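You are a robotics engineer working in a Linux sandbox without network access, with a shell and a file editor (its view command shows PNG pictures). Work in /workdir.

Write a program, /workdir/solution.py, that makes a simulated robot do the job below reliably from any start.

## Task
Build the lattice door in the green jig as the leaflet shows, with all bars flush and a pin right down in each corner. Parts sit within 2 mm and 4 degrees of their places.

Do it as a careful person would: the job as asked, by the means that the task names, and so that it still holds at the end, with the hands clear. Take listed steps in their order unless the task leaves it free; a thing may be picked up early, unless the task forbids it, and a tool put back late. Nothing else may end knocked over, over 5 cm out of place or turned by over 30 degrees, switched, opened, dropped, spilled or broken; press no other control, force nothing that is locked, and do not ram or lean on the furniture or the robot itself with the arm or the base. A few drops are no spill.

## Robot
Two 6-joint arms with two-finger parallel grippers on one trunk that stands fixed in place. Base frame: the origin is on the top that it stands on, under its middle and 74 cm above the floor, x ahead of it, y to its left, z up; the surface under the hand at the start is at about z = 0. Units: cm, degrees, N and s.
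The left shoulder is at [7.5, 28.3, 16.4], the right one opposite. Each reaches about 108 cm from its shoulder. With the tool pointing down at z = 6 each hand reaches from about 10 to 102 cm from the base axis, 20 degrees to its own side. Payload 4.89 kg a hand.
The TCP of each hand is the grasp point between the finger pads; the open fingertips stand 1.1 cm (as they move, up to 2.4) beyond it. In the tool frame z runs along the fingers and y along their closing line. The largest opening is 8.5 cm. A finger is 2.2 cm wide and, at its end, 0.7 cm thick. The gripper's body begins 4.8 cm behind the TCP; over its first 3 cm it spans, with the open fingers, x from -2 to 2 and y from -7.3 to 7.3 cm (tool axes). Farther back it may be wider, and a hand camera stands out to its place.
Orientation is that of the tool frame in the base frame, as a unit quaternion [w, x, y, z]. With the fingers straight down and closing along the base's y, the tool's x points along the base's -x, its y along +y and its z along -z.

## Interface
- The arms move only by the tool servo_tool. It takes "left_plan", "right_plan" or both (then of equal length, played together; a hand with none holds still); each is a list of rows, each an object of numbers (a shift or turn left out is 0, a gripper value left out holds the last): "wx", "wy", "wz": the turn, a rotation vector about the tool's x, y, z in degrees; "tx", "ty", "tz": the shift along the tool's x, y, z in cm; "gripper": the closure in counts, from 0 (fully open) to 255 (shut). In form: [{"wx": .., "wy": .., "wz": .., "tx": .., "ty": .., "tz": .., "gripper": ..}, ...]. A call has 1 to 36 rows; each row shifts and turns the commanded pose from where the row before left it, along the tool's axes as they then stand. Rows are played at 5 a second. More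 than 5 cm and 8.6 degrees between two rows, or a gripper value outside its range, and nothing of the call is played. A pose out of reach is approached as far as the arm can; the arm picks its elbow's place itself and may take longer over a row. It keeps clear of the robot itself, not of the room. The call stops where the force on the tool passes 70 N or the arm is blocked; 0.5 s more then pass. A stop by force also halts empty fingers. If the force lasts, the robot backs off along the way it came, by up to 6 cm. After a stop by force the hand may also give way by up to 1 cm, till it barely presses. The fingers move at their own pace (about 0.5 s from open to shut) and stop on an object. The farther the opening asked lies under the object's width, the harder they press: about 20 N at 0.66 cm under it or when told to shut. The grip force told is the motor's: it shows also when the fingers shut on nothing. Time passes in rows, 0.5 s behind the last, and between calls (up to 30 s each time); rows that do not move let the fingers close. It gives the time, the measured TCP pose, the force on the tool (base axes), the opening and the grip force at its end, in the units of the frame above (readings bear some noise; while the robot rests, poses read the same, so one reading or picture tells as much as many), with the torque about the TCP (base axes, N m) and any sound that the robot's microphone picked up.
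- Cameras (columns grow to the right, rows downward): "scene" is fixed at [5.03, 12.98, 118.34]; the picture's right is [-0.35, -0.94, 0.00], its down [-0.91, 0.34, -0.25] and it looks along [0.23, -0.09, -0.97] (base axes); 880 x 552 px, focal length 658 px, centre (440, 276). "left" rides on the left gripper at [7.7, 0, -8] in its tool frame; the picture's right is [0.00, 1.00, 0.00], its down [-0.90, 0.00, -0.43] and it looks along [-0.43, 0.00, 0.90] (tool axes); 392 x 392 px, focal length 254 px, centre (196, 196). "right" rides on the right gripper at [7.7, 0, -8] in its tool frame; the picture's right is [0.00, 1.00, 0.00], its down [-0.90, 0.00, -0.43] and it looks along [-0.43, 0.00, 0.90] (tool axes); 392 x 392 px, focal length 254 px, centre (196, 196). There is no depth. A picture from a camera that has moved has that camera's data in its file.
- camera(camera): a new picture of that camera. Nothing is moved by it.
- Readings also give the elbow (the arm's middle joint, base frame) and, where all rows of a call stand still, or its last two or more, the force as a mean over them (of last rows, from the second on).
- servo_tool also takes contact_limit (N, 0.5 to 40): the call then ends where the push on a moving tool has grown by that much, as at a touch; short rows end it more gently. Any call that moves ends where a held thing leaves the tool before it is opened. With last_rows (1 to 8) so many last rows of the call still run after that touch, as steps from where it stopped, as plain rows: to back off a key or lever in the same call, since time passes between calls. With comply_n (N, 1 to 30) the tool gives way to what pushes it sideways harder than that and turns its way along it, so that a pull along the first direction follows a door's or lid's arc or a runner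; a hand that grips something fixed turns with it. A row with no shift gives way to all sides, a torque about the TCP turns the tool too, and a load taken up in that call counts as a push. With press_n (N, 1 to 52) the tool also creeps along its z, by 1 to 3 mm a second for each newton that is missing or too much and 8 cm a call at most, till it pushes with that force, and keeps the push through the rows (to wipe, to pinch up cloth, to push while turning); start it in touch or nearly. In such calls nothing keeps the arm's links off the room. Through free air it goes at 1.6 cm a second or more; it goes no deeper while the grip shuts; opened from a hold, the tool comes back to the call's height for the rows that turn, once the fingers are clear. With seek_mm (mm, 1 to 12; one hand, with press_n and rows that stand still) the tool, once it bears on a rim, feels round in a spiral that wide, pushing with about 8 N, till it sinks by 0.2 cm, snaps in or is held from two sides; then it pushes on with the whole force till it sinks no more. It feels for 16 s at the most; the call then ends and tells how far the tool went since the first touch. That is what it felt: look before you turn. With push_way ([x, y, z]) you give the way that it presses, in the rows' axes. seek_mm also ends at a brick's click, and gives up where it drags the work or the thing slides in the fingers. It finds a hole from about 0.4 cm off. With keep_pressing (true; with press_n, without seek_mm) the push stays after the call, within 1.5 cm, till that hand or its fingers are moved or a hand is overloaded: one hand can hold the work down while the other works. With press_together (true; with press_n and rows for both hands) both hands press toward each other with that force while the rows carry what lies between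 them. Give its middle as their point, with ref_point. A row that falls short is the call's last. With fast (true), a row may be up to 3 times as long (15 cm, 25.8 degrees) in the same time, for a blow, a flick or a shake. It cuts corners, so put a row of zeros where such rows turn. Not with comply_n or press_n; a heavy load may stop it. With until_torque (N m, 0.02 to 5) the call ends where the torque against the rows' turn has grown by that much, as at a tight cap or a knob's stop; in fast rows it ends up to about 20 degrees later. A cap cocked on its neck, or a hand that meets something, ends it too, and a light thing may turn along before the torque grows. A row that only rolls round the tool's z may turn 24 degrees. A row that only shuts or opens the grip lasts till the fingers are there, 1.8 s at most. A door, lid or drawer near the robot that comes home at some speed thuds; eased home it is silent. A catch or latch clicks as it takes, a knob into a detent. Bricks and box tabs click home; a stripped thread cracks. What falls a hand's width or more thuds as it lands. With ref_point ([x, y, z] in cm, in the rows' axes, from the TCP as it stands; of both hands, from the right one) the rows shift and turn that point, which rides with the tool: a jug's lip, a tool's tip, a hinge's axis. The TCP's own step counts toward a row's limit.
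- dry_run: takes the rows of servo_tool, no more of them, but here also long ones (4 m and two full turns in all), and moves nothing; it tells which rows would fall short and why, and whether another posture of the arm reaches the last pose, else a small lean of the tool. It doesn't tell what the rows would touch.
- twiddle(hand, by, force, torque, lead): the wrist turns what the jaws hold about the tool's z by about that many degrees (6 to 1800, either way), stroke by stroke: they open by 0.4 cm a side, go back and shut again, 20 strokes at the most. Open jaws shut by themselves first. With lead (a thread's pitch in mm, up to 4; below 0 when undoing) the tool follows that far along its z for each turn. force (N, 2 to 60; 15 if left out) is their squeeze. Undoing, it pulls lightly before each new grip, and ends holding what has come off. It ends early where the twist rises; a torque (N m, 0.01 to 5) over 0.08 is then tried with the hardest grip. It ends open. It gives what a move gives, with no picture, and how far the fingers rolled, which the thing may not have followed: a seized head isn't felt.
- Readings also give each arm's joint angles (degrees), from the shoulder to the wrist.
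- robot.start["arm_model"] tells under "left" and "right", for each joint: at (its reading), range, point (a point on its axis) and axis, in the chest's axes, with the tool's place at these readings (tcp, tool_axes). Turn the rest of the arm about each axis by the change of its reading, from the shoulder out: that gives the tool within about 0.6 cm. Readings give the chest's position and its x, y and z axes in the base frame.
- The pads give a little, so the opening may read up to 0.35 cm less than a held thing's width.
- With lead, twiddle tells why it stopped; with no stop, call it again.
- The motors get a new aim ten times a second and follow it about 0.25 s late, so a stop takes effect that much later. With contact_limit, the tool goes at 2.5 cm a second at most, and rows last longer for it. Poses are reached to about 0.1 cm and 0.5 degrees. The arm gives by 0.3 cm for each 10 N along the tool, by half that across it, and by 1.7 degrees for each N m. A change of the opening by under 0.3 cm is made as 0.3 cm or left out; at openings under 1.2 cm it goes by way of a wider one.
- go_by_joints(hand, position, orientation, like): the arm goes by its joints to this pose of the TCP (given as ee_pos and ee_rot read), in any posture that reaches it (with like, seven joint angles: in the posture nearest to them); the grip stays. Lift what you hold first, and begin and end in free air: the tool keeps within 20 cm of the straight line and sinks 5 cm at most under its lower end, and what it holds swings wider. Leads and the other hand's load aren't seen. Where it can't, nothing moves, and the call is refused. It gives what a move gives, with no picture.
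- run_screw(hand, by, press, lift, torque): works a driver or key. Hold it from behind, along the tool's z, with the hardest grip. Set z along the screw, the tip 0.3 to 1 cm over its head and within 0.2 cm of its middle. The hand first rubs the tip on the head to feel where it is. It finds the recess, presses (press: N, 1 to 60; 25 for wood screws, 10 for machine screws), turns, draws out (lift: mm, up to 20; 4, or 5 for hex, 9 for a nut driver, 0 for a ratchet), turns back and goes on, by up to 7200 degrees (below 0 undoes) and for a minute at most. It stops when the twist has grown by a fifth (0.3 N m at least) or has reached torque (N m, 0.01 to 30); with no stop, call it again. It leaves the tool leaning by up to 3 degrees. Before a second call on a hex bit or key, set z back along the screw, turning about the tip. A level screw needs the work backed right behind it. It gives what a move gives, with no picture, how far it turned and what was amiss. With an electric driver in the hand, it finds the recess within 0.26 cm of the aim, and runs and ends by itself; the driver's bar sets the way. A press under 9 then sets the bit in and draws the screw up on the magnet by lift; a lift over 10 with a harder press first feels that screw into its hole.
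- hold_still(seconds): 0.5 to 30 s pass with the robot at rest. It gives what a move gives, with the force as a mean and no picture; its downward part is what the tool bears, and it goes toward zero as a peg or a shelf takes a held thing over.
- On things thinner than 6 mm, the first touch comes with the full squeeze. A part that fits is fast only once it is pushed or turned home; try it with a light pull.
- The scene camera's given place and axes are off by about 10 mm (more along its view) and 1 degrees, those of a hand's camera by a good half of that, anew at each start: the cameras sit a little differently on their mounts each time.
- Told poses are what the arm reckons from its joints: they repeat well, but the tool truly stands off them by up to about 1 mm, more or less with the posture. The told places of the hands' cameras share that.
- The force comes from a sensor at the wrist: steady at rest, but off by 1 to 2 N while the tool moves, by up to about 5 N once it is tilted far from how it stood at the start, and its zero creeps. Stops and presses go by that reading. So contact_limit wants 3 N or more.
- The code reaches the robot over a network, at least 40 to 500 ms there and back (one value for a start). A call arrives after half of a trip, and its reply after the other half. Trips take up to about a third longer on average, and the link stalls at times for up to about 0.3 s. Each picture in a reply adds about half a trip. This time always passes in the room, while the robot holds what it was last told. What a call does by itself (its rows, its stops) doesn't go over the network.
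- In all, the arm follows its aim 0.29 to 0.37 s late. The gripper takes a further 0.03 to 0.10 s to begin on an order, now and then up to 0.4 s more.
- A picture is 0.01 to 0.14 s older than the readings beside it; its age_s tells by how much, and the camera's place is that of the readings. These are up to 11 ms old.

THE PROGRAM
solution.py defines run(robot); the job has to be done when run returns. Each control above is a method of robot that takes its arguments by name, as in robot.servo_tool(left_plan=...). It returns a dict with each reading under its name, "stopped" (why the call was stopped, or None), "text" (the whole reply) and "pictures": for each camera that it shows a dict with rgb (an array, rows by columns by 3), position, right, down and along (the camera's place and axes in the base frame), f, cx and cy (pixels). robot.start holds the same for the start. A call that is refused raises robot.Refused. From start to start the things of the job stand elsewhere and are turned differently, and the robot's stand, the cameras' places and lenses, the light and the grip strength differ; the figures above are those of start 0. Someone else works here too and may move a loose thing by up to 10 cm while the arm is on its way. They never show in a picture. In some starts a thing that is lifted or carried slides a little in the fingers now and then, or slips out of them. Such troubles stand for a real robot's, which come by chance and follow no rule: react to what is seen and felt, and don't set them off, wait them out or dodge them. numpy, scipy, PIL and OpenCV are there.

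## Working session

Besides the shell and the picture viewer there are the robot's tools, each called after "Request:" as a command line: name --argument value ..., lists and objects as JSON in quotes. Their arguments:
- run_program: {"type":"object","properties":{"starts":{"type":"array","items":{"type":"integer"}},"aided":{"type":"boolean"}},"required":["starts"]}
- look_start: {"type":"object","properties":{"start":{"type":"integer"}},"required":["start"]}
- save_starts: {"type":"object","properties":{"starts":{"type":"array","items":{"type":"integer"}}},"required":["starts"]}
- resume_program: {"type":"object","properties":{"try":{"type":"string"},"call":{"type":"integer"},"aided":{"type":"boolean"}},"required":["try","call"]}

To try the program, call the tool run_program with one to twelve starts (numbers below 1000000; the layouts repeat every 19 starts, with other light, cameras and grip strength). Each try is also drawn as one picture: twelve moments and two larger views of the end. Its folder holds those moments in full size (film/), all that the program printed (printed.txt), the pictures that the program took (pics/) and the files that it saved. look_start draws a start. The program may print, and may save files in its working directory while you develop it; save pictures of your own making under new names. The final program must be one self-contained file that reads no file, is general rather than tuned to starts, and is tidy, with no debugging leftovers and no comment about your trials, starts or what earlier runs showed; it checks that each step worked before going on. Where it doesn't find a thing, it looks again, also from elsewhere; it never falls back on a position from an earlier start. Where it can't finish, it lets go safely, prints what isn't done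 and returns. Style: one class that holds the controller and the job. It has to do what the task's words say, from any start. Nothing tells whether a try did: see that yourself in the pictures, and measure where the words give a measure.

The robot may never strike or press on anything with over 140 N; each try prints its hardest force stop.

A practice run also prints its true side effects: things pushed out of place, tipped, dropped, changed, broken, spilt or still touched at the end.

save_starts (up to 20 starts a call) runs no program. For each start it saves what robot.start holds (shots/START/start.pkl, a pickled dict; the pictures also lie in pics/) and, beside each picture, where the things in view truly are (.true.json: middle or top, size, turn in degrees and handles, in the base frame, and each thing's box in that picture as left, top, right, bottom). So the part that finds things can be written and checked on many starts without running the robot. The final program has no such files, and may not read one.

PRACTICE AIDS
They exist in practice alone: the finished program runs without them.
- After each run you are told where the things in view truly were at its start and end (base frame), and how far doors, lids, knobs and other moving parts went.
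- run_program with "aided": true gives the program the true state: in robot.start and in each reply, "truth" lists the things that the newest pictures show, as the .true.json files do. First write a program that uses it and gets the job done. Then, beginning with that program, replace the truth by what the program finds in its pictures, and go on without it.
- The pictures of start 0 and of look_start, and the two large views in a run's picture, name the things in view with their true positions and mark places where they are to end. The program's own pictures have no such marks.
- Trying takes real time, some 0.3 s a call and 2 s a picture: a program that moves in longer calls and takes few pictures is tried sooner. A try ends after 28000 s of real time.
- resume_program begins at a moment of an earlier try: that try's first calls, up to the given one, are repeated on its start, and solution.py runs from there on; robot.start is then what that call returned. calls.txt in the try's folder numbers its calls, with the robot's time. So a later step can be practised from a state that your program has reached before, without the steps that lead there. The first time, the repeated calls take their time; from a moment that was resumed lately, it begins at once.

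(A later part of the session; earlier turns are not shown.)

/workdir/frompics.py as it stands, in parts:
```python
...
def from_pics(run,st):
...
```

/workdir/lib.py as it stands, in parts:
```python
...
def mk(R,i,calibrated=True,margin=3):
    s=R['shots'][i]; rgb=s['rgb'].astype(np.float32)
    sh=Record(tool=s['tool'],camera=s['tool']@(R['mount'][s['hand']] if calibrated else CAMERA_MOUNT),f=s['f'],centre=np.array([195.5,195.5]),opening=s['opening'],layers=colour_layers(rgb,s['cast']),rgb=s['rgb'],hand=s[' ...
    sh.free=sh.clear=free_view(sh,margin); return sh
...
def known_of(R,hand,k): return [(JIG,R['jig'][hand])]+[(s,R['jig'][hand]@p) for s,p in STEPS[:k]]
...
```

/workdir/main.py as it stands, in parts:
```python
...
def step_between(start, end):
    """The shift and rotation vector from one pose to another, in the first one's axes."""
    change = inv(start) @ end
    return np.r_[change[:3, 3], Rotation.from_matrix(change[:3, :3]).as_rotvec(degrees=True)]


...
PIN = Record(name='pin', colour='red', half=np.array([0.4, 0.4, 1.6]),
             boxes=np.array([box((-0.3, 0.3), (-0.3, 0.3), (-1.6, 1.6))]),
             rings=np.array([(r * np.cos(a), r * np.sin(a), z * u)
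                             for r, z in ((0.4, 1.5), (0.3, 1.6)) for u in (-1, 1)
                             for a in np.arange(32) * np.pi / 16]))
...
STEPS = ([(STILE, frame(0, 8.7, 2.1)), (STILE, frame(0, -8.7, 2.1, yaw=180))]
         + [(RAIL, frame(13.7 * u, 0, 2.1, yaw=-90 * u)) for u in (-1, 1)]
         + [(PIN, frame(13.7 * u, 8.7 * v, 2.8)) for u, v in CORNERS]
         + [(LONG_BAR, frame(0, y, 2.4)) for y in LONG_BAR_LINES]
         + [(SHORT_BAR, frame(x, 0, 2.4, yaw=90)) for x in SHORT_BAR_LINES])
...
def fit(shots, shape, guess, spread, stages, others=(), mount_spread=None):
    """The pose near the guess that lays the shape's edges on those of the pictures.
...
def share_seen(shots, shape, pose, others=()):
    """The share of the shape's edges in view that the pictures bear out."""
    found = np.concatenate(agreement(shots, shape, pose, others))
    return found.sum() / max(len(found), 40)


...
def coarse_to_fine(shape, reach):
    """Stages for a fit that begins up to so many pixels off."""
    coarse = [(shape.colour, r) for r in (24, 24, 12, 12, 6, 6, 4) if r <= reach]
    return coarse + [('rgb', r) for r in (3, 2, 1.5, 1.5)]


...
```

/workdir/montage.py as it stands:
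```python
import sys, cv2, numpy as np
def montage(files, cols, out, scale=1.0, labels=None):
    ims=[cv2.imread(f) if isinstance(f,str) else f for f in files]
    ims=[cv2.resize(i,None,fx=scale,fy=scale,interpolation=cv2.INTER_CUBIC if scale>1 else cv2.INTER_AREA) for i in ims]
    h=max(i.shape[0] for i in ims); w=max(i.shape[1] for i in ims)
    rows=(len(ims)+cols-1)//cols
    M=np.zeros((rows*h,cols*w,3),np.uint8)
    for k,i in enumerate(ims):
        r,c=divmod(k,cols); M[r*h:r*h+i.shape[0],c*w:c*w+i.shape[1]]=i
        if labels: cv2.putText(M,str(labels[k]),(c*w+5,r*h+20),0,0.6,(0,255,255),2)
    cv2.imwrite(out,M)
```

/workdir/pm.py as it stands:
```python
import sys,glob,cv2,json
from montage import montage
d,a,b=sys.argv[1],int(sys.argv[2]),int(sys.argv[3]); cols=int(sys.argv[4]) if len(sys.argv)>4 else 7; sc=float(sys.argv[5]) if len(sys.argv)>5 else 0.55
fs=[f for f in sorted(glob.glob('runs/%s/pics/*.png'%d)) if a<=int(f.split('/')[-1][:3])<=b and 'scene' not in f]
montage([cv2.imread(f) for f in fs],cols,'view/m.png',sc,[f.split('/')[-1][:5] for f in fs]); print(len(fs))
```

View /workdir/view/m.png

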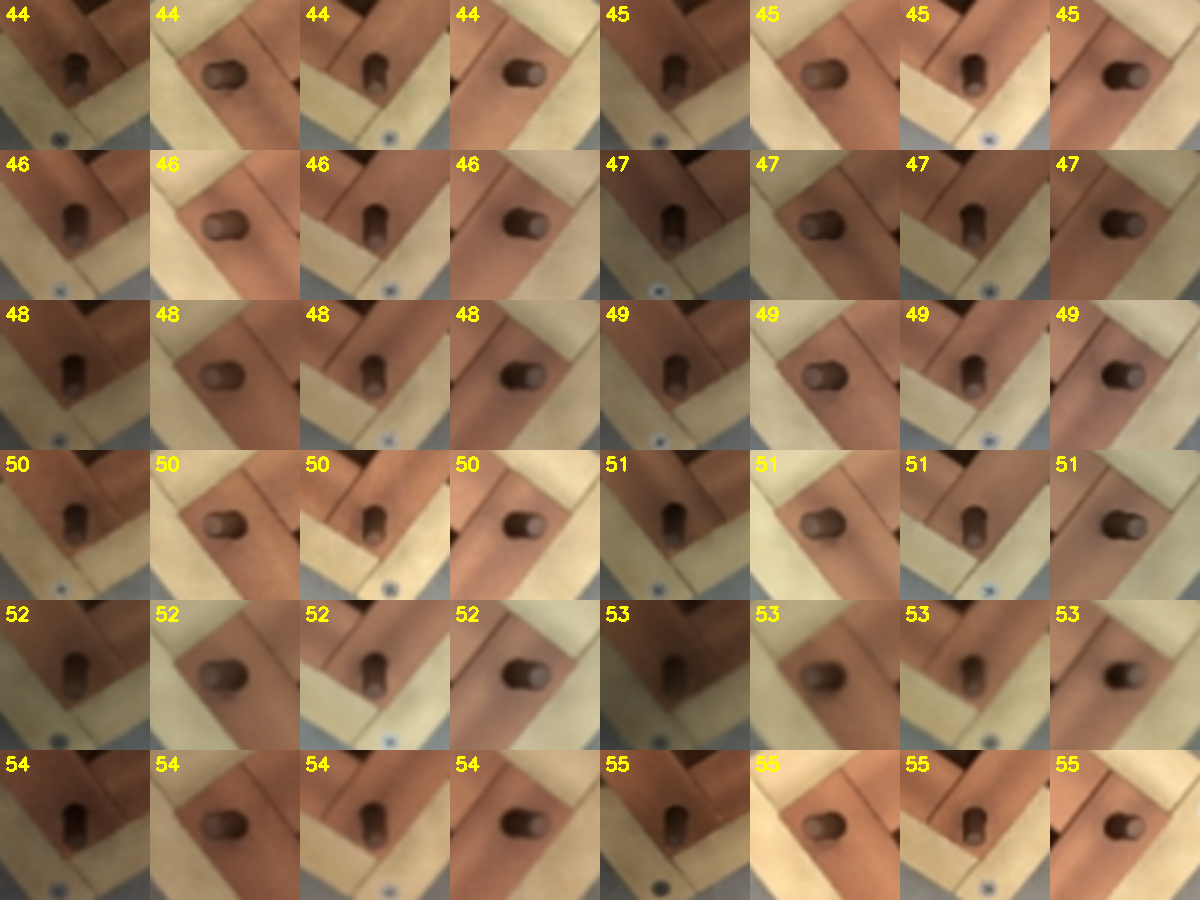

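Request:
run_program --starts '[56,57,58,59,60,61,62]' --aided false

```text
start 56: the program ran to its end; ended at 567 s after 300 calls; force stops 0; side effects: none; picture: runs/036_start56/film.png
truly, at the start (base frame, cm): long frame stile middle [26.8, 21.7, 0.9], turned 7.0 degrees; short frame rail middle [42.1, -21.4, 0.9], turned 178.0 degrees; long frame stile middle [36.6, 29.2, 0.9], turned -1.0 degrees; short frame rail middle [31.3, -52.2, 0.9], turned -178.0 degrees; long lattice bar middle [37.5, 33.4, 0.6], turned 0.0 degrees; long lattice bar middle [45.5, 37.7, 0.6], turned 177.0 degrees; long lattice bar middle [36.1, 49.8, 0.6], turned -145.0 degrees; short lattice bar middle [36.5, -28.6, 0.6], turned -25.0 degrees; short lattice bar middle [38.1, -37.7, 0.6], turned 4.0 degrees; short lattice bar middle [29.5, -43.4, 0.6], turned 14.0 degrees; short lattice bar middle [49.9, 2.1, 0.6], turned -105.0 degrees; corner pin middle [24.1, -19.8, 1.6], turned -76.0 degrees; corner pin middle [24.0, -29.2, 2.0], turned -90.0 degrees; corner pin middle [24.0, -32.8, 2.0], turned -90.0 degrees; corner pin middle [24.0, -36.4, 2.0], turned -90.0 degrees; leaflet middle [67.6, 2.5, 13.3], turned -84.0 degrees
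truly, at the end (base frame, cm): long frame stile middle [43.7, 0.0, 2.1], turned -90.0 degrees; short frame rail middle [35.0, 13.7, 2.1], turned 0.0 degrees; long frame stile middle [26.3, 0.0, 2.1], turned 90.0 degrees; short frame rail middle [35.0, -13.7, 2.1], turned 180.0 degrees; long lattice bar middle [35.0, 0.0, 2.4], turned -90.0 degrees; long lattice bar middle [31.3, 0.0, 2.4], turned 90.0 degrees; long lattice bar middle [38.8, 0.0, 2.4], turned 90.0 degrees; short lattice bar middle [35.1, 8.4, 2.4], turned 0.0 degrees; short lattice bar middle [35.1, -8.4, 2.4], turned 0.0 degrees; short lattice bar middle [35.0, -4.4, 2.4], turned 0.0 degrees; short lattice bar middle [35.0, 4.4, 2.4], turned 180.0 degrees; corner pin middle [43.7, -13.7, 2.8], turned -81.0 degrees
The door is built.

start 57: the program ran to its end; ended at 669 s after 315 calls; force stops 0; side effects: none; picture: runs/036_start57/film.png
truly, at the start (base frame, cm): long frame stile middle [28.6, 32.2, 0.9], turned 175.0 degrees; short frame rail middle [40.6, -14.2, 0.9], turned -22.0 degrees; long frame stile middle [37.0, 38.0, 0.9], turned 0.0 degrees; short frame rail middle [9.5, -22.0, 0.9], turned 107.0 degrees; long lattice bar middle [41.1, 43.2, 0.6], turned -174.0 degrees; long lattice bar middle [35.9, 48.1, 0.6], turned 1.0 degrees; long lattice bar middle [39.5, 55.0, 0.6], turned -16.0 degrees; short lattice bar middle [34.7, -21.8, 0.6], turned 1.0 degrees; short lattice bar middle [39.5, -26.2, 0.6], turned 6.0 degrees; short lattice bar middle [35.0, -39.6, 0.6], turned 104.0 degrees; short lattice bar middle [54.5, 6.6, 0.6], turned 101.0 degrees; corner pin middle [24.0, -15.6, 2.0], turned -90.0 degrees; corner pin middle [24.0, -19.2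, 2.0], turned -90.0 degrees; corner pin middle [26.3, -24.8, 1.6], turned 102.0 degrees; corner pin middle [20.1, -33.5, 1.6], turned -59.0 degrees; leaflet middle [70.5, 15.0, 13.3], turned -90.0 degrees
truly, at the end (base frame, cm): long frame stile middle [43.7, 10.0, 2.1], turned -90.0 degrees; short frame rail middle [35.0, 23.7, 2.1], turned 0.0 degrees; long frame stile middle [26.3, 10.0, 2.1], turned 90.0 degrees; short frame rail middle [35.0, -3.7, 2.1], turned 180.0 degrees; long lattice bar middle [31.2, 10.0, 2.4], turned 90.0 degrees; long lattice bar middle [38.8, 10.0, 2.4], turned -90.0 degrees; long lattice bar middle [35.0, 10.0, 2.4], turned -90.0 degrees; short lattice bar middle [35.0, 14.4, 2.4], turned 0.0 degrees; short lattice bar middle [35.0, 1.6, 2.4], turned 0.0 degrees; short lattice bar middle [35.0, 5.6, 2.4], turned 180.0 degrees; short lattice bar middle [35.0, 18.4, 2.4], turned -180.0 degrees; corner pin middle [43.7, 23.7, 2.8], turned -41.0 degrees; corner pin middle [26.3, 23.7, 2.8], turned -48.0 degrees
The door is built.

start 58: the program ran to its end; ended at 688 s after 311 calls; force stops 0; side effects: none; picture: runs/036_start58/film.png
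truly, at the start (base frame, cm): long frame stile middle [29.2, 31.6, 0.9], turned -4.0 degrees; short frame rail middle [13.4, -15.6, 0.9], turned 100.0 degrees; long frame stile middle [36.4, 38.5, 0.9], turned -3.0 degrees; short frame rail middle [45.2, -14.5, 0.9], turned -1.0 degrees; long lattice bar middle [40.4, 43.7, 0.6], turned -3.0 degrees; long lattice bar middle [32.6, 48.3, 0.6], turned 4.0 degrees; long lattice bar middle [20.3, 59.7, 0.6], turned 145.0 degrees; short lattice bar middle [43.1, -20.7, 0.6], turned -13.0 degrees; short lattice bar middle [41.5, -30.8, 0.6], turned -31.0 degrees; short lattice bar middle [38.3, -43.9, 0.6], turned 174.0 degrees; short lattice bar middle [51.7, 6.6, 0.6], turned -76.0 degrees; corner pin middle [30.0, -11.0, 1.6], turned 110.0 degrees; corner pin middle [24.0, -22.8, 2.0], turned -90.0 degrees; corner pin middle [28.1, -32.0, 1.6], turned 95.0 degrees; leaflet middle [69.1, 14.1, 13.3], turned -84.0 degrees; setting block middle [69.0, 62.0, 1.5], turned -102.0 degrees
truly, at the end (base frame, cm): long frame stile middle [43.7, 10.0, 2.1], turned -90.0 degrees; short frame rail middle [35.0, -3.7, 2.1], turned -180.0 degrees; long frame stile middle [26.3, 10.0, 2.1], turned 90.0 degrees; long lattice bar middle [31.2, 10.0, 2.4], turned -90.0 degrees; long lattice bar middle [35.0, 10.0, 2.4], turned -90.0 degrees; long lattice bar middle [38.8, 10.0, 2.4], turned -90.0 degrees; short lattice bar middle [35.0, 1.6, 2.4], turned 0.0 degrees; short lattice bar middle [35.0, 5.6, 2.4], turned -180.0 degrees; corner pin middle [43.7, -3.7, 2.8], turned 135.0 degrees
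The door is built.

start 59: the program ran to its end; ended at 769 s after 350 calls; force stops 0; side effects: none; picture: runs/036_start59/film.png
truly, at the start (base frame, cm): long frame stile middle [23.3, 21.0, 0.9], turned 11.0 degrees; short frame rail middle [8.8, 1.8, 0.9], turned -93.0 degrees; long frame stile middle [36.0, 29.1, 0.9], turned 0.0 degrees; short frame rail middle [32.8, -21.6, 0.9], turned -2.0 degrees; long lattice bar middle [25.3, 34.6, 0.6], turned 1.0 degrees; long lattice bar middle [27.5, 39.8, 0.6], turned -5.0 degrees; long lattice bar middle [31.5, 49.0, 0.6], turned 169.0 degrees; short lattice bar middle [31.8, -28.3, 0.6], turned 4.0 degrees; short lattice bar middle [45.4, -35.5, 0.6], turned 13.0 degrees; short lattice bar middle [33.8, -47.9, 0.6], turned 69.0 degrees; short lattice bar middle [48.7, -1.8, 0.6], turned -89.0 degrees; corner pin middle [4.3, -7.6, 1.6], turned -133.0 degrees; corner pin middle [19.0, -29.2, 2.0], turned -90.0 degrees; corner pin middle [19.0, -32.8, 2.0], turned -90.0 degrees; corner pin middle [33.7, -37.6, 1.6], turned -22.0 degrees; leaflet middle [63.4, 3.6, 13.3], turned -93.0 degrees
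truly, at the end (base frame, cm): long frame stile middle [38.7, 0.0, 2.1], turned -90.0 degrees; short frame rail middle [30.0, 13.7, 2.1], turned 0.0 degrees; long frame stile middle [21.3, 0.0, 2.1], turned 90.0 degrees; short frame rail middle [30.0, -13.7, 2.1], turned 180.0 degrees; long lattice bar middle [33.8, 0.0, 2.4], turned -90.0 degrees; long lattice bar middle [26.2, 0.0, 2.4], turned -90.0 degrees; long lattice bar middle [30.0, 0.0, 2.4], turned 90.0 degrees; short lattice bar middle [30.1, 8.4, 2.4], turned 0.0 degrees; short lattice bar middle [30.1, -8.4, 2.4], turned 0.0 degrees; short lattice bar middle [30.1, 4.4, 2.4], turned 180.0 degrees; short lattice bar middle [30.0, -4.4, 2.4], turned 0.0 degrees; corner pin middle [38.7, -13.7, 2.8], turned -173.0 degrees; corner pin middle [38.7, 13.7, 2.8], turned -48.0 degrees; corner pin middle [21.3, -13.7, 2.8], turned 35.0 degrees
The door is built.

start 60: the program ran to its end; ended at 689 s after 306 calls; force stops 0; side effects: none; picture: runs/036_start60/film.png
truly, at the start (base frame, cm): long frame stile middle [40.7, 21.3, 0.9], turned 4.0 degrees; short frame rail middle [42.5, -21.3, 0.9], turned 1.0 degrees; long frame stile middle [39.4, 27.4, 0.9], turned 0.0 degrees; short frame rail middle [50.9, -26.3, 0.9], turned 178.0 degrees; long lattice bar middle [33.3, 32.4, 0.6], turned 5.0 degrees; long lattice bar middle [28.1, 40.6, 0.6], turned 2.0 degrees; long lattice bar middle [40.7, 45.1, 0.6], turned 175.0 degrees; short lattice bar middle [48.1, -31.1, 0.6], turned 5.0 degrees; short lattice bar middle [47.2, -37.3, 0.6], turned -174.0 degrees; short lattice bar middle [33.7, -50.7, 0.6], turned 167.0 degrees; short lattice bar middle [51.7, -3.8, 0.6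], turned -104.0 degrees; corner pin middle [24.0, -25.5, 2.0], turned -72.0 degrees; corner pin middle [15.9, -19.5, 1.6], turned -164.0 degrees; corner pin middle [24.3, -41.7, 1.6], turned 48.0 degrees; leaflet middle [69.6, 1.6, 13.3], turned -90.0 degrees
truly, at the end (base frame, cm): long frame stile middle [43.7, 0.0, 2.1], turned -90.0 degrees; short frame rail middle [35.0, -13.7, 2.1], turned 180.0 degrees; long frame stile middle [26.3, 0.0, 2.1], turned 90.0 degrees; short frame rail middle [35.0, 13.7, 2.1], turned 0.0 degrees; long lattice bar middle [31.2, 0.0, 2.4], turned -90.0 degrees; long lattice bar middle [35.0, 0.0, 2.4], turned -90.0 degrees; long lattice bar middle [38.8, 0.0, 2.4], turned 90.0 degrees; short lattice bar middle [35.1, 8.3, 2.4], turned 0.0 degrees; short lattice bar middle [35.1, -8.4, 2.4], turned -180.0 degrees; short lattice bar middle [35.1, 4.4, 2.4], turned 180.0 degrees; short lattice bar middle [35.0, -4.4, 2.4], turned 0.0 degrees; corner pin middle [26.3, 13.7, 2.8], turned -28.0 degrees; corner pin middle [26.3, -13.7, 2.8], turned -157.0 degrees; corner pin middle [43.7, -13.7, 2.8], turned 104.0 degrees
The door is built.

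start 61: the program ran to its end; ended at 586 s after 297 calls; force stops 0; side effects: none; picture: runs/036_start61/film.png
truly, at the start (base frame, cm): long frame stile middle [34.1, 7.1, 0.9], turned 177.0 degrees; short frame rail middle [40.7, -36.0, 0.9], turned 8.0 degrees; long frame stile middle [36.6, 12.2, 0.9], turned -1.0 degrees; short frame rail middle [40.0, -43.4, 0.9], turned 2.0 degrees; long lattice bar middle [44.7, 18.1, 0.6], turned -173.0 degrees; long lattice bar middle [31.8, 22.9, 0.6], turned 1.0 degrees; long lattice bar middle [25.6, 27.9, 0.6], turned 178.0 degrees; short lattice bar middle [41.1, -48.7, 0.6], turned 0.0 degrees; short lattice bar middle [38.7, -54.9, 0.6], turned -10.0 degrees; short lattice bar middle [50.6, -63.4, 0.6], turned -6.0 degrees; short lattice bar middle [54.3, -10.7, 0.6], turned -113.0 degrees; corner pin middle [24.4, -58.5, 1.6], turned 165.0 degrees; leaflet middle [69.7, -3.0, 13.3], turned -91.0 degrees
truly, at the end (base frame, cm): long frame stile middle [43.7, -15.0, 2.1], turned -90.0 degrees; short frame rail middle [35.0, -1.3, 2.1], turned 0.0 degrees; long frame stile middle [26.3, -15.0, 2.1], turned 90.0 degrees; short frame rail middle [35.0, -28.7, 2.1], turned -180.0 degrees; long lattice bar middle [38.8, -15.0, 2.4], turned 90.0 degrees; long lattice bar middle [31.2, -15.0, 2.4], turned -90.0 degrees; long lattice bar middle [35.0, -15.0, 2.4], turned 90.0 degrees; short lattice bar middle [35.0, -19.4, 2.4], turned 0.0 degrees; short lattice bar middle [35.1, -10.6, 2.4], turned 0.0 degrees; short lattice bar middle [35.0, -23.4, 2.4], turned 0.0 degrees; short lattice bar middle [35.0, -6.6, 2.4], turned -180.0 degrees
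The door is built.

start 62: the program ran to its end; ended at 649 s after 309 calls; force stops 0; side effects: none; picture: runs/036_start62/film.png
truly, at the start (base frame, cm): long frame stile middle [28.4, 9.1, 0.9], turned 6.0 degrees; short frame rail middle [45.2, -37.2, 0.9], turned 180.0 degrees; long frame stile middle [40.7, 35.1, 0.9], turned -178.0 degrees; short frame rail middle [41.5, -42.6, 0.9], turned -4.0 degrees; long lattice bar middle [38.6, 16.5, 0.6], turned -3.0 degrees; long lattice bar middle [37.0, 21.6, 0.6], turned -4.0 degrees; long lattice bar middle [28.7, 26.3, 0.6], turned 1.0 degrees; short lattice bar middle [36.5, -48.3, 0.6], turned 4.0 degrees; short lattice bar middle [39.0, -52.5, 0.6], turned 0.0 degrees; short lattice bar middle [36.5, -64.1, 0.6], turned -56.0 degrees; short lattice bar middle [50.5, -14.3, 0.6], turned -94.0 degrees; corner pin middle [17.7, -31.5, 1.6], turned 176.0 degrees; corner pin middle [24.0, -44.2, 2.0], turned -90.0 degrees; corner pin middle [22.5, -55.9, 1.6], turned -26.0 degrees; leaflet middle [68.5, -10.8, 13.3], turned -83.0 degrees
truly, at the end (base frame, cm): long frame stile middle [26.3, -15.0, 2.1], turned 90.0 degrees; short frame rail middle [35.0, -28.7, 2.1], turned 180.0 degrees; long frame stile middle [43.7, -15.0, 2.1], turned -90.0 degrees; short frame rail middle [35.0, -1.3, 2.1], turned 0.0 degrees; long lattice bar middle [31.2, -15.0, 2.4], turned -90.0 degrees; long lattice bar middle [38.8, -15.0, 2.4], turned -90.0 degrees; long lattice bar middle [35.0, -15.0, 2.4], turned -90.0 degrees; short lattice bar middle [35.1, -6.6, 2.4], turned 0.0 degrees; short lattice bar middle [35.0, -10.6, 2.4], turned 0.0 degrees; short lattice bar middle [35.0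, -19.4, 2.4], turned 0.0 degrees; short lattice bar middle [35.0, -23.4, 2.4], turned 180.0 degrees
The door is built.
```

```bash
cd /workdir; for d in runs/035_start* runs/036_start*; do echo $d $(grep -c camera $d/calls.txt) cam $(grep -c servo $d/calls.txt) servo $(grep -c dry $d/calls.txt) dry; done; head -5 runs/035_start54/calls.txt; python pm.py 035_start54 60 260 10 0.33
```

```text
runs/035_start44 75 cam 196 servo 22 dry
runs/035_start45 79 cam 209 servo 25 dry
runs/035_start46 74 cam 195 servo 14 dry
runs/035_start47 74 cam 197 servo 37 dry
runs/035_start48 80 cam 206 servo 20 dry
runs/035_start49 77 cam 198 servo 23 dry
runs/035_start50 78 cam 208 servo 16 dry
runs/035_start51 74 cam 203 servo 28 dry
runs/035_start52 74 cam 203 servo 33 dry
runs/035_start53 77 cam 201 servo 23 dry
runs/035_start54 87 cam 237 servo 28 dry
runs/035_start55 75 cam 198 servo 22 dry
runs/036_start56 76 cam 200 servo 24 dry
runs/036_start57 85 cam 217 servo 13 dry
runs/036_start58 80 cam 206 servo 25 dry
runs/036_start59 84 cam 227 servo 39 dry
runs/036_start60 78 cam 202 servo 26 dry
runs/036_start61 74 cam 195 servo 28 dry
runs/036_start62 74 cam 203 servo 32 dry
1 4.9 s servo_tool
2 8.1 s servo_tool
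3 8.4 s camera
4 11.2 s servo_tool
5 11.5 s camera
41
```

```bash
cd /workdir && cmp solution.py old/final_3.py && cmp solution.py runs/036_start62/solution.py && echo same && python i7.py 36 56 62
```

```text
same
(36, 56) (2, ['z3.11 off0.03 s0.81', 'z2.80 off0.03 s0.96', 'z2.80 off0.03 s0.90', 'z2.76 off0.02 s1.00'])
(36, 57) (2, ['z2.77 off0.00 s0.90', 'z2.74 off0.03 s0.99', 'z3.03 off0.07 s0.87', 'z2.70 off0.05 s1.00'])
(36, 58) (2, ['z2.76 off0.01 s0.99', 'z2.85 off0.02 s1.00', 'z2.83 off0.01 s0.95', 'z2.82 off0.02 s0.99'])
(36, 59) (2, ['z2.95 off0.02 s0.94', 'z2.80 off0.01 s0.95', 'z2.80 off0.03 s0.88', 'z2.77 off0.01 s0.98'])
(36, 60) (2, ['z2.79 off0.01 s0.94', 'z2.76 off0.05 s0.91', 'z2.75 off0.02 s0.90', 'z2.76 off0.01 s1.00'])
(36, 61) (2, ['z2.81 off0.03 s0.90', 'z2.74 off0.04 s0.89', 'z2.73 off0.02 s1.00', 'z2.74 off0.01 s1.00'])
(36, 62) (2, ['z2.72 off0.02 s0.90', 'z2.78 off0.01 s0.99', 'z2.77 off0.03 s1.00', 'z2.76 off0.04 s1.00'])
```

View /workdir/view/m.png

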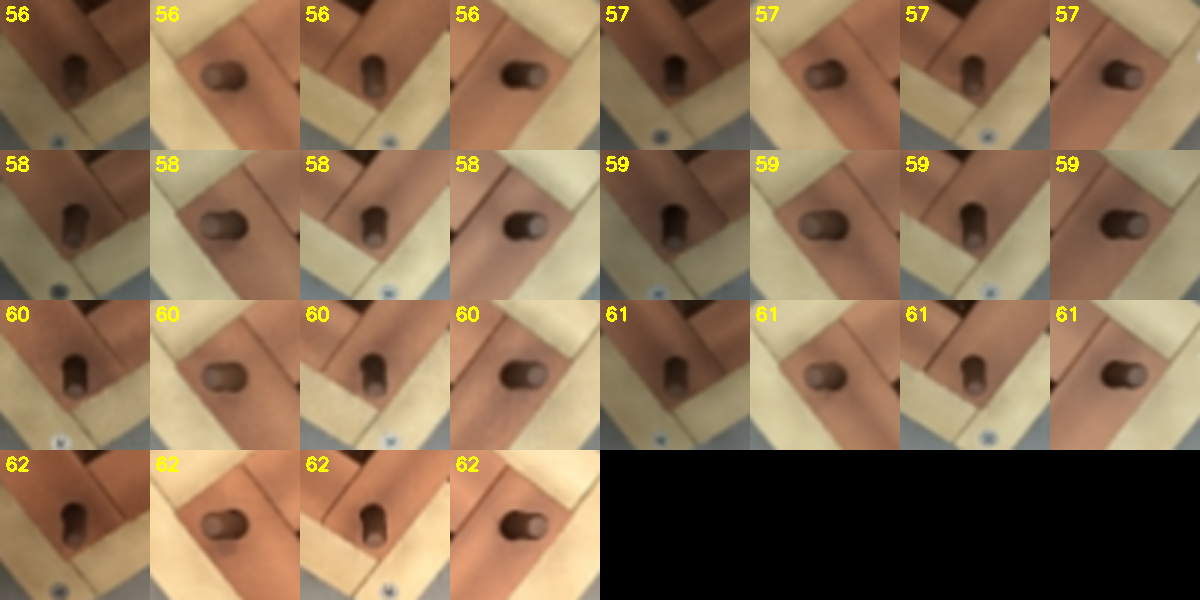

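View /workdir/runs/036_start58/film.png

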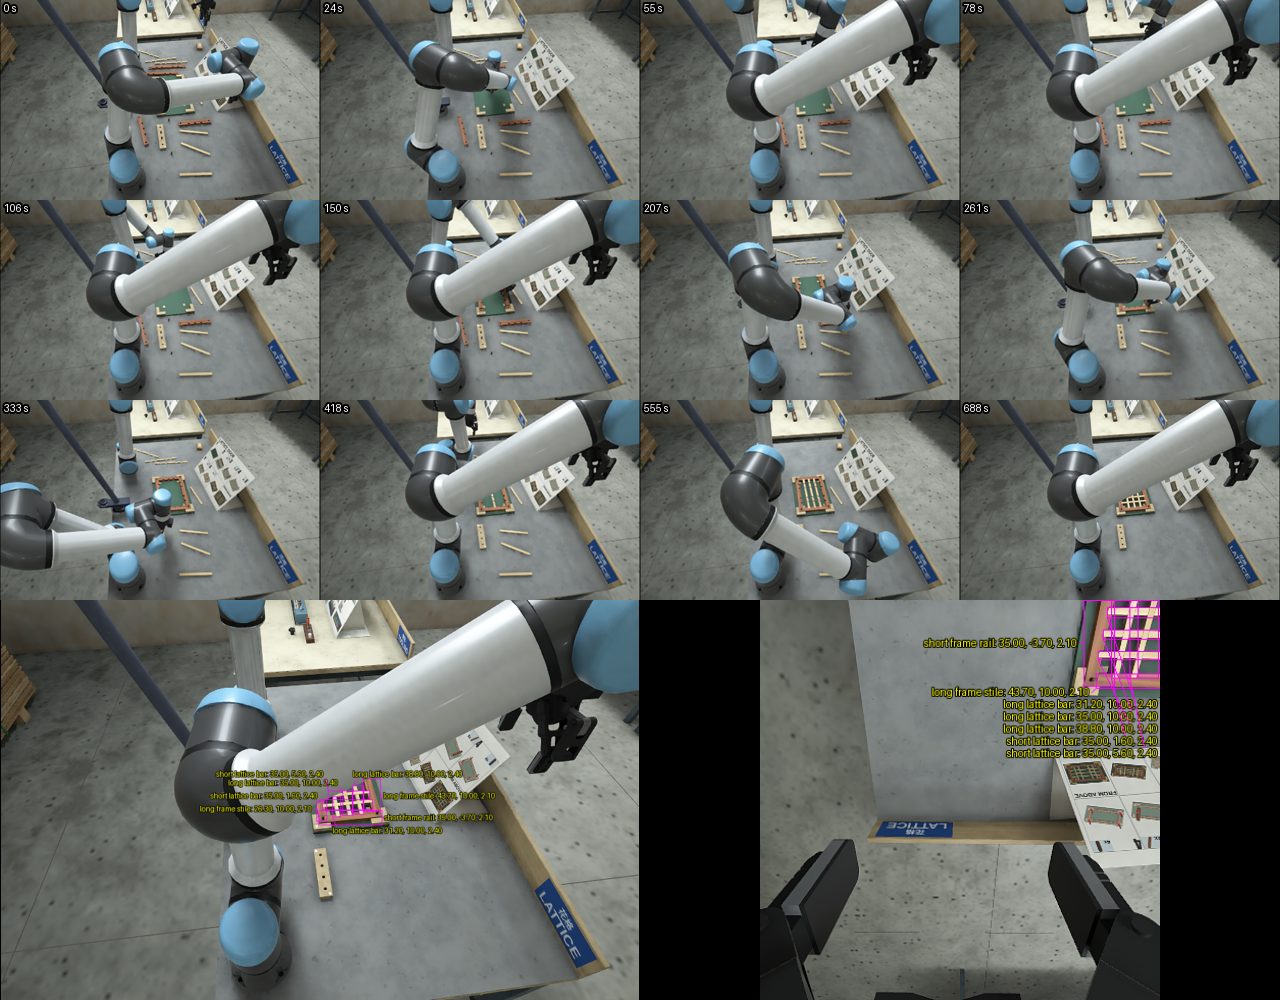

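```bash
cd /workdir && python - <<'E'
exec(open('/workdir/frompics.py').read())
from montage import montage
R=from_pics(36,58); n=len(R['shots']); h=R['shots'][-1]['hand']; jig=R['jig'][h]
shots=[mk(R,n-2),mk(R,n-1)]
for k,(shape,place) in enumerate(STEPS):
    if shape is PIN: continue
    target=jig@place; others=[x for j,x in enumerate(known_of(R,h,15)) if j!=k+1]
    pose=fit(shots,shape,target,(0.3,0.3,0.3,1,1,1),coarse_to_fine(shape,0),others)
    print(shape.name,np.round(step_between(target,pose),2),round(share_seen(shots,shape,pose,others),2))
montage([R['shots'][i]['rgb'][...,::-1].copy() for i in (n-2,n-1)],2,'view/end58.png',1.3,['58a','58b'])
E
for s in 035_start54 036_start57 036_start59; do python pm.py $s 40 400 11 0.3; cp view/m.png view/all_$s.png; done
```

```text
stile [-0.    0.05 -0.16 -0.37  0.02 -0.08] 0.85
stile [ 0.    0.08 -0.04  0.06 -0.14 -0.13] 0.9
rail [-0.03 -0.01  0.04 -0.27 -0.39 -0.13] 0.9
rail [ 0.02  0.04  0.08  0.36  0.01 -0.03] 0.88
long bar [ 0.09 -0.03  0.06  0.01  0.31 -0.01] 0.98
long bar [-0.07 -0.06 -0.02 -0.45 -0.64  0.2 ] 0.95
long bar [ 0.09 -0.03  0.08  0.01  0.4   0.03] 1.0
short bar [-0.04  0.    0.09  0.57  0.02  0.16] 0.89
short bar [-0.07  0.01  0.05 -0.25 -0.05  0.13] 0.89
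short bar [-0.02  0.01  0.09  0.37  0.04  0.06] 0.9
short bar [-0.03 -0.04  0.02 -0.32 -0.04  0.18] 0.91
74
72
71
```

View /workdir/view/end58.png

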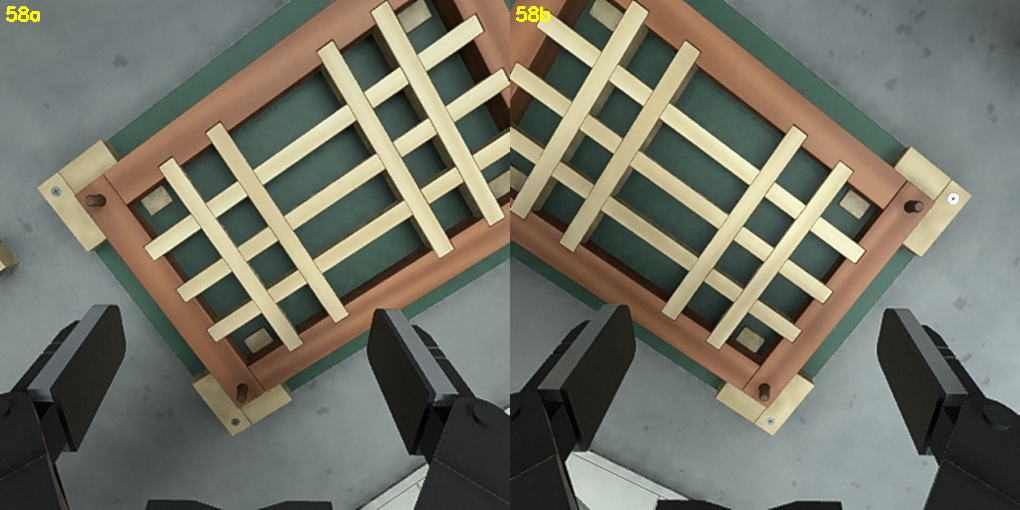

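View /workdir/view/all_035_start54.png

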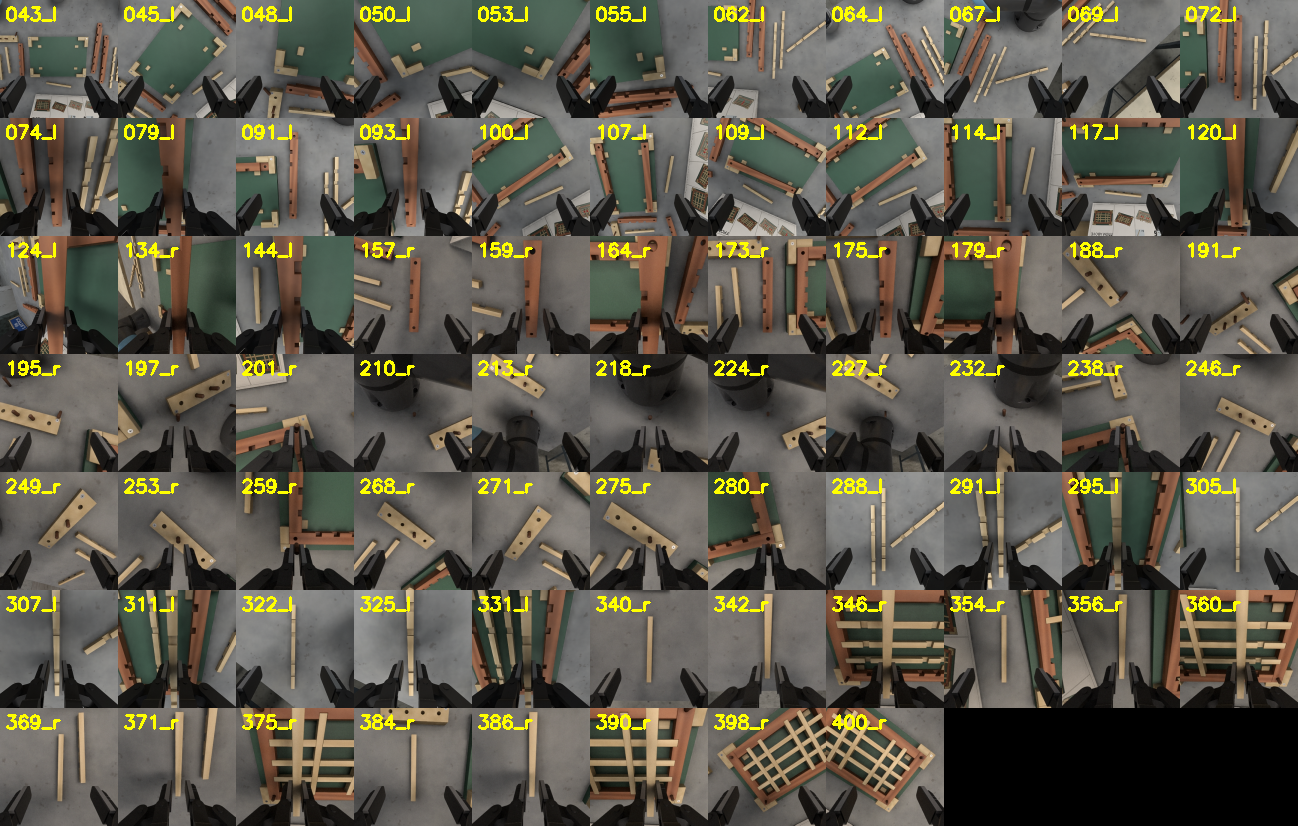

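View /workdir/view/all_036_start57.png

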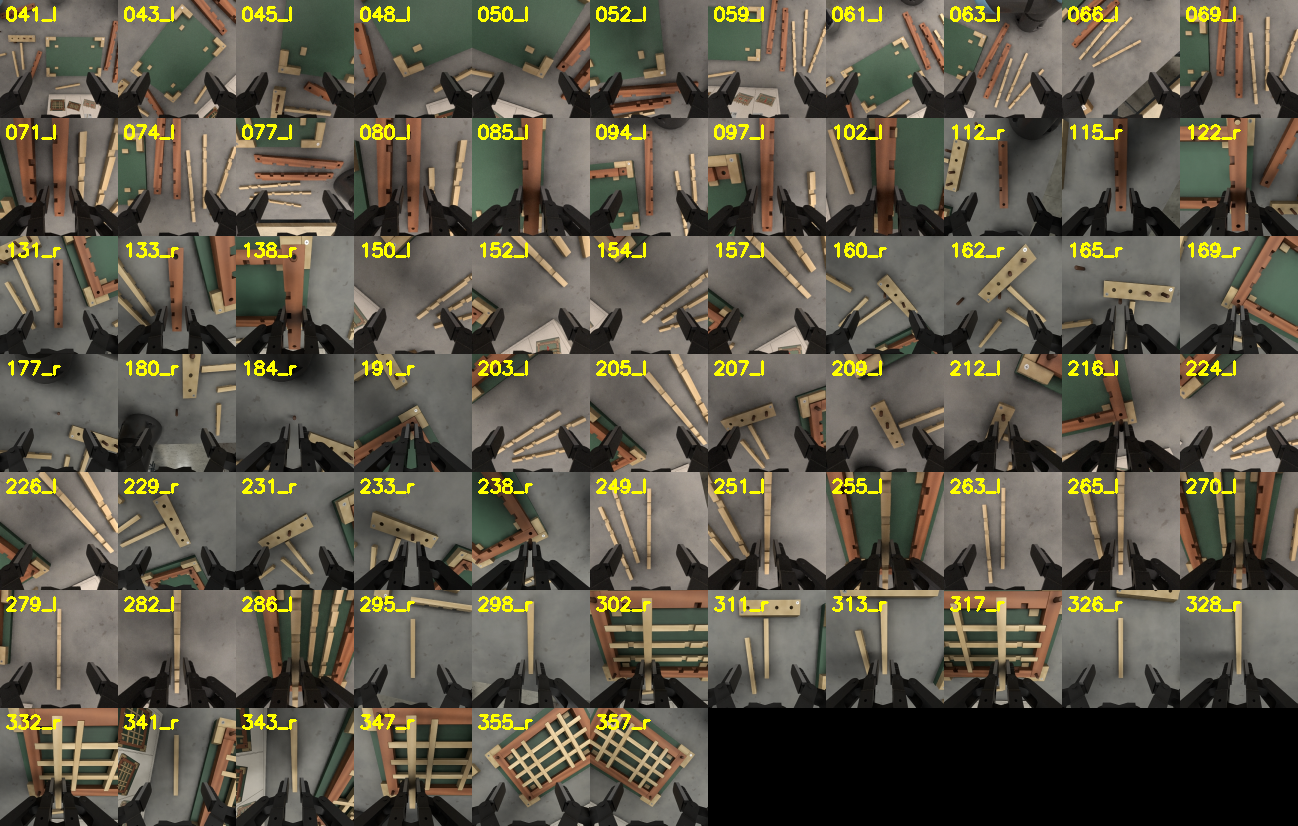

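View /workdir/view/all_036_start59.png

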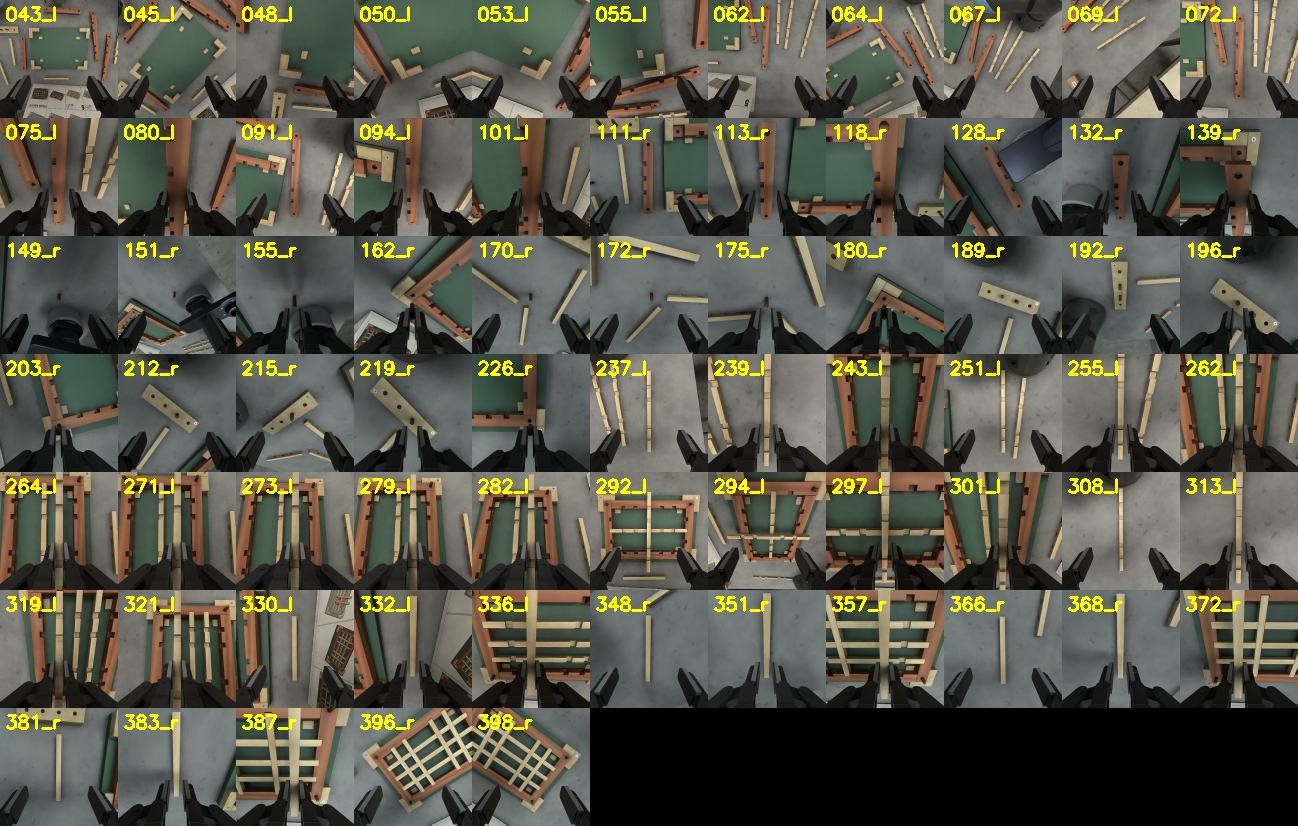

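```bash
cd /workdir && for s in 035_start45 035_start48 036_start58 035_start50 036_start60; do python pm.py $s 66 400 13 0.26; cp view/m.png view/all_$s.png; done; python - <<'E'
import cv2,numpy as np
def cat(names,out):
    ims=[cv2.imread('view/all_%s.png'%n) for n in names]
    cv2.imwrite(out,np.vstack([np.vstack([i,np.full((12,i.shape[1],3),255,np.uint8)]) for i in ims]))
cat(['035_start45','035_start48'],'view/a.png'); cat(['036_start58','035_start50','036_start60'],'view/b.png')
E
```

```text
58
58
59
57
57
```

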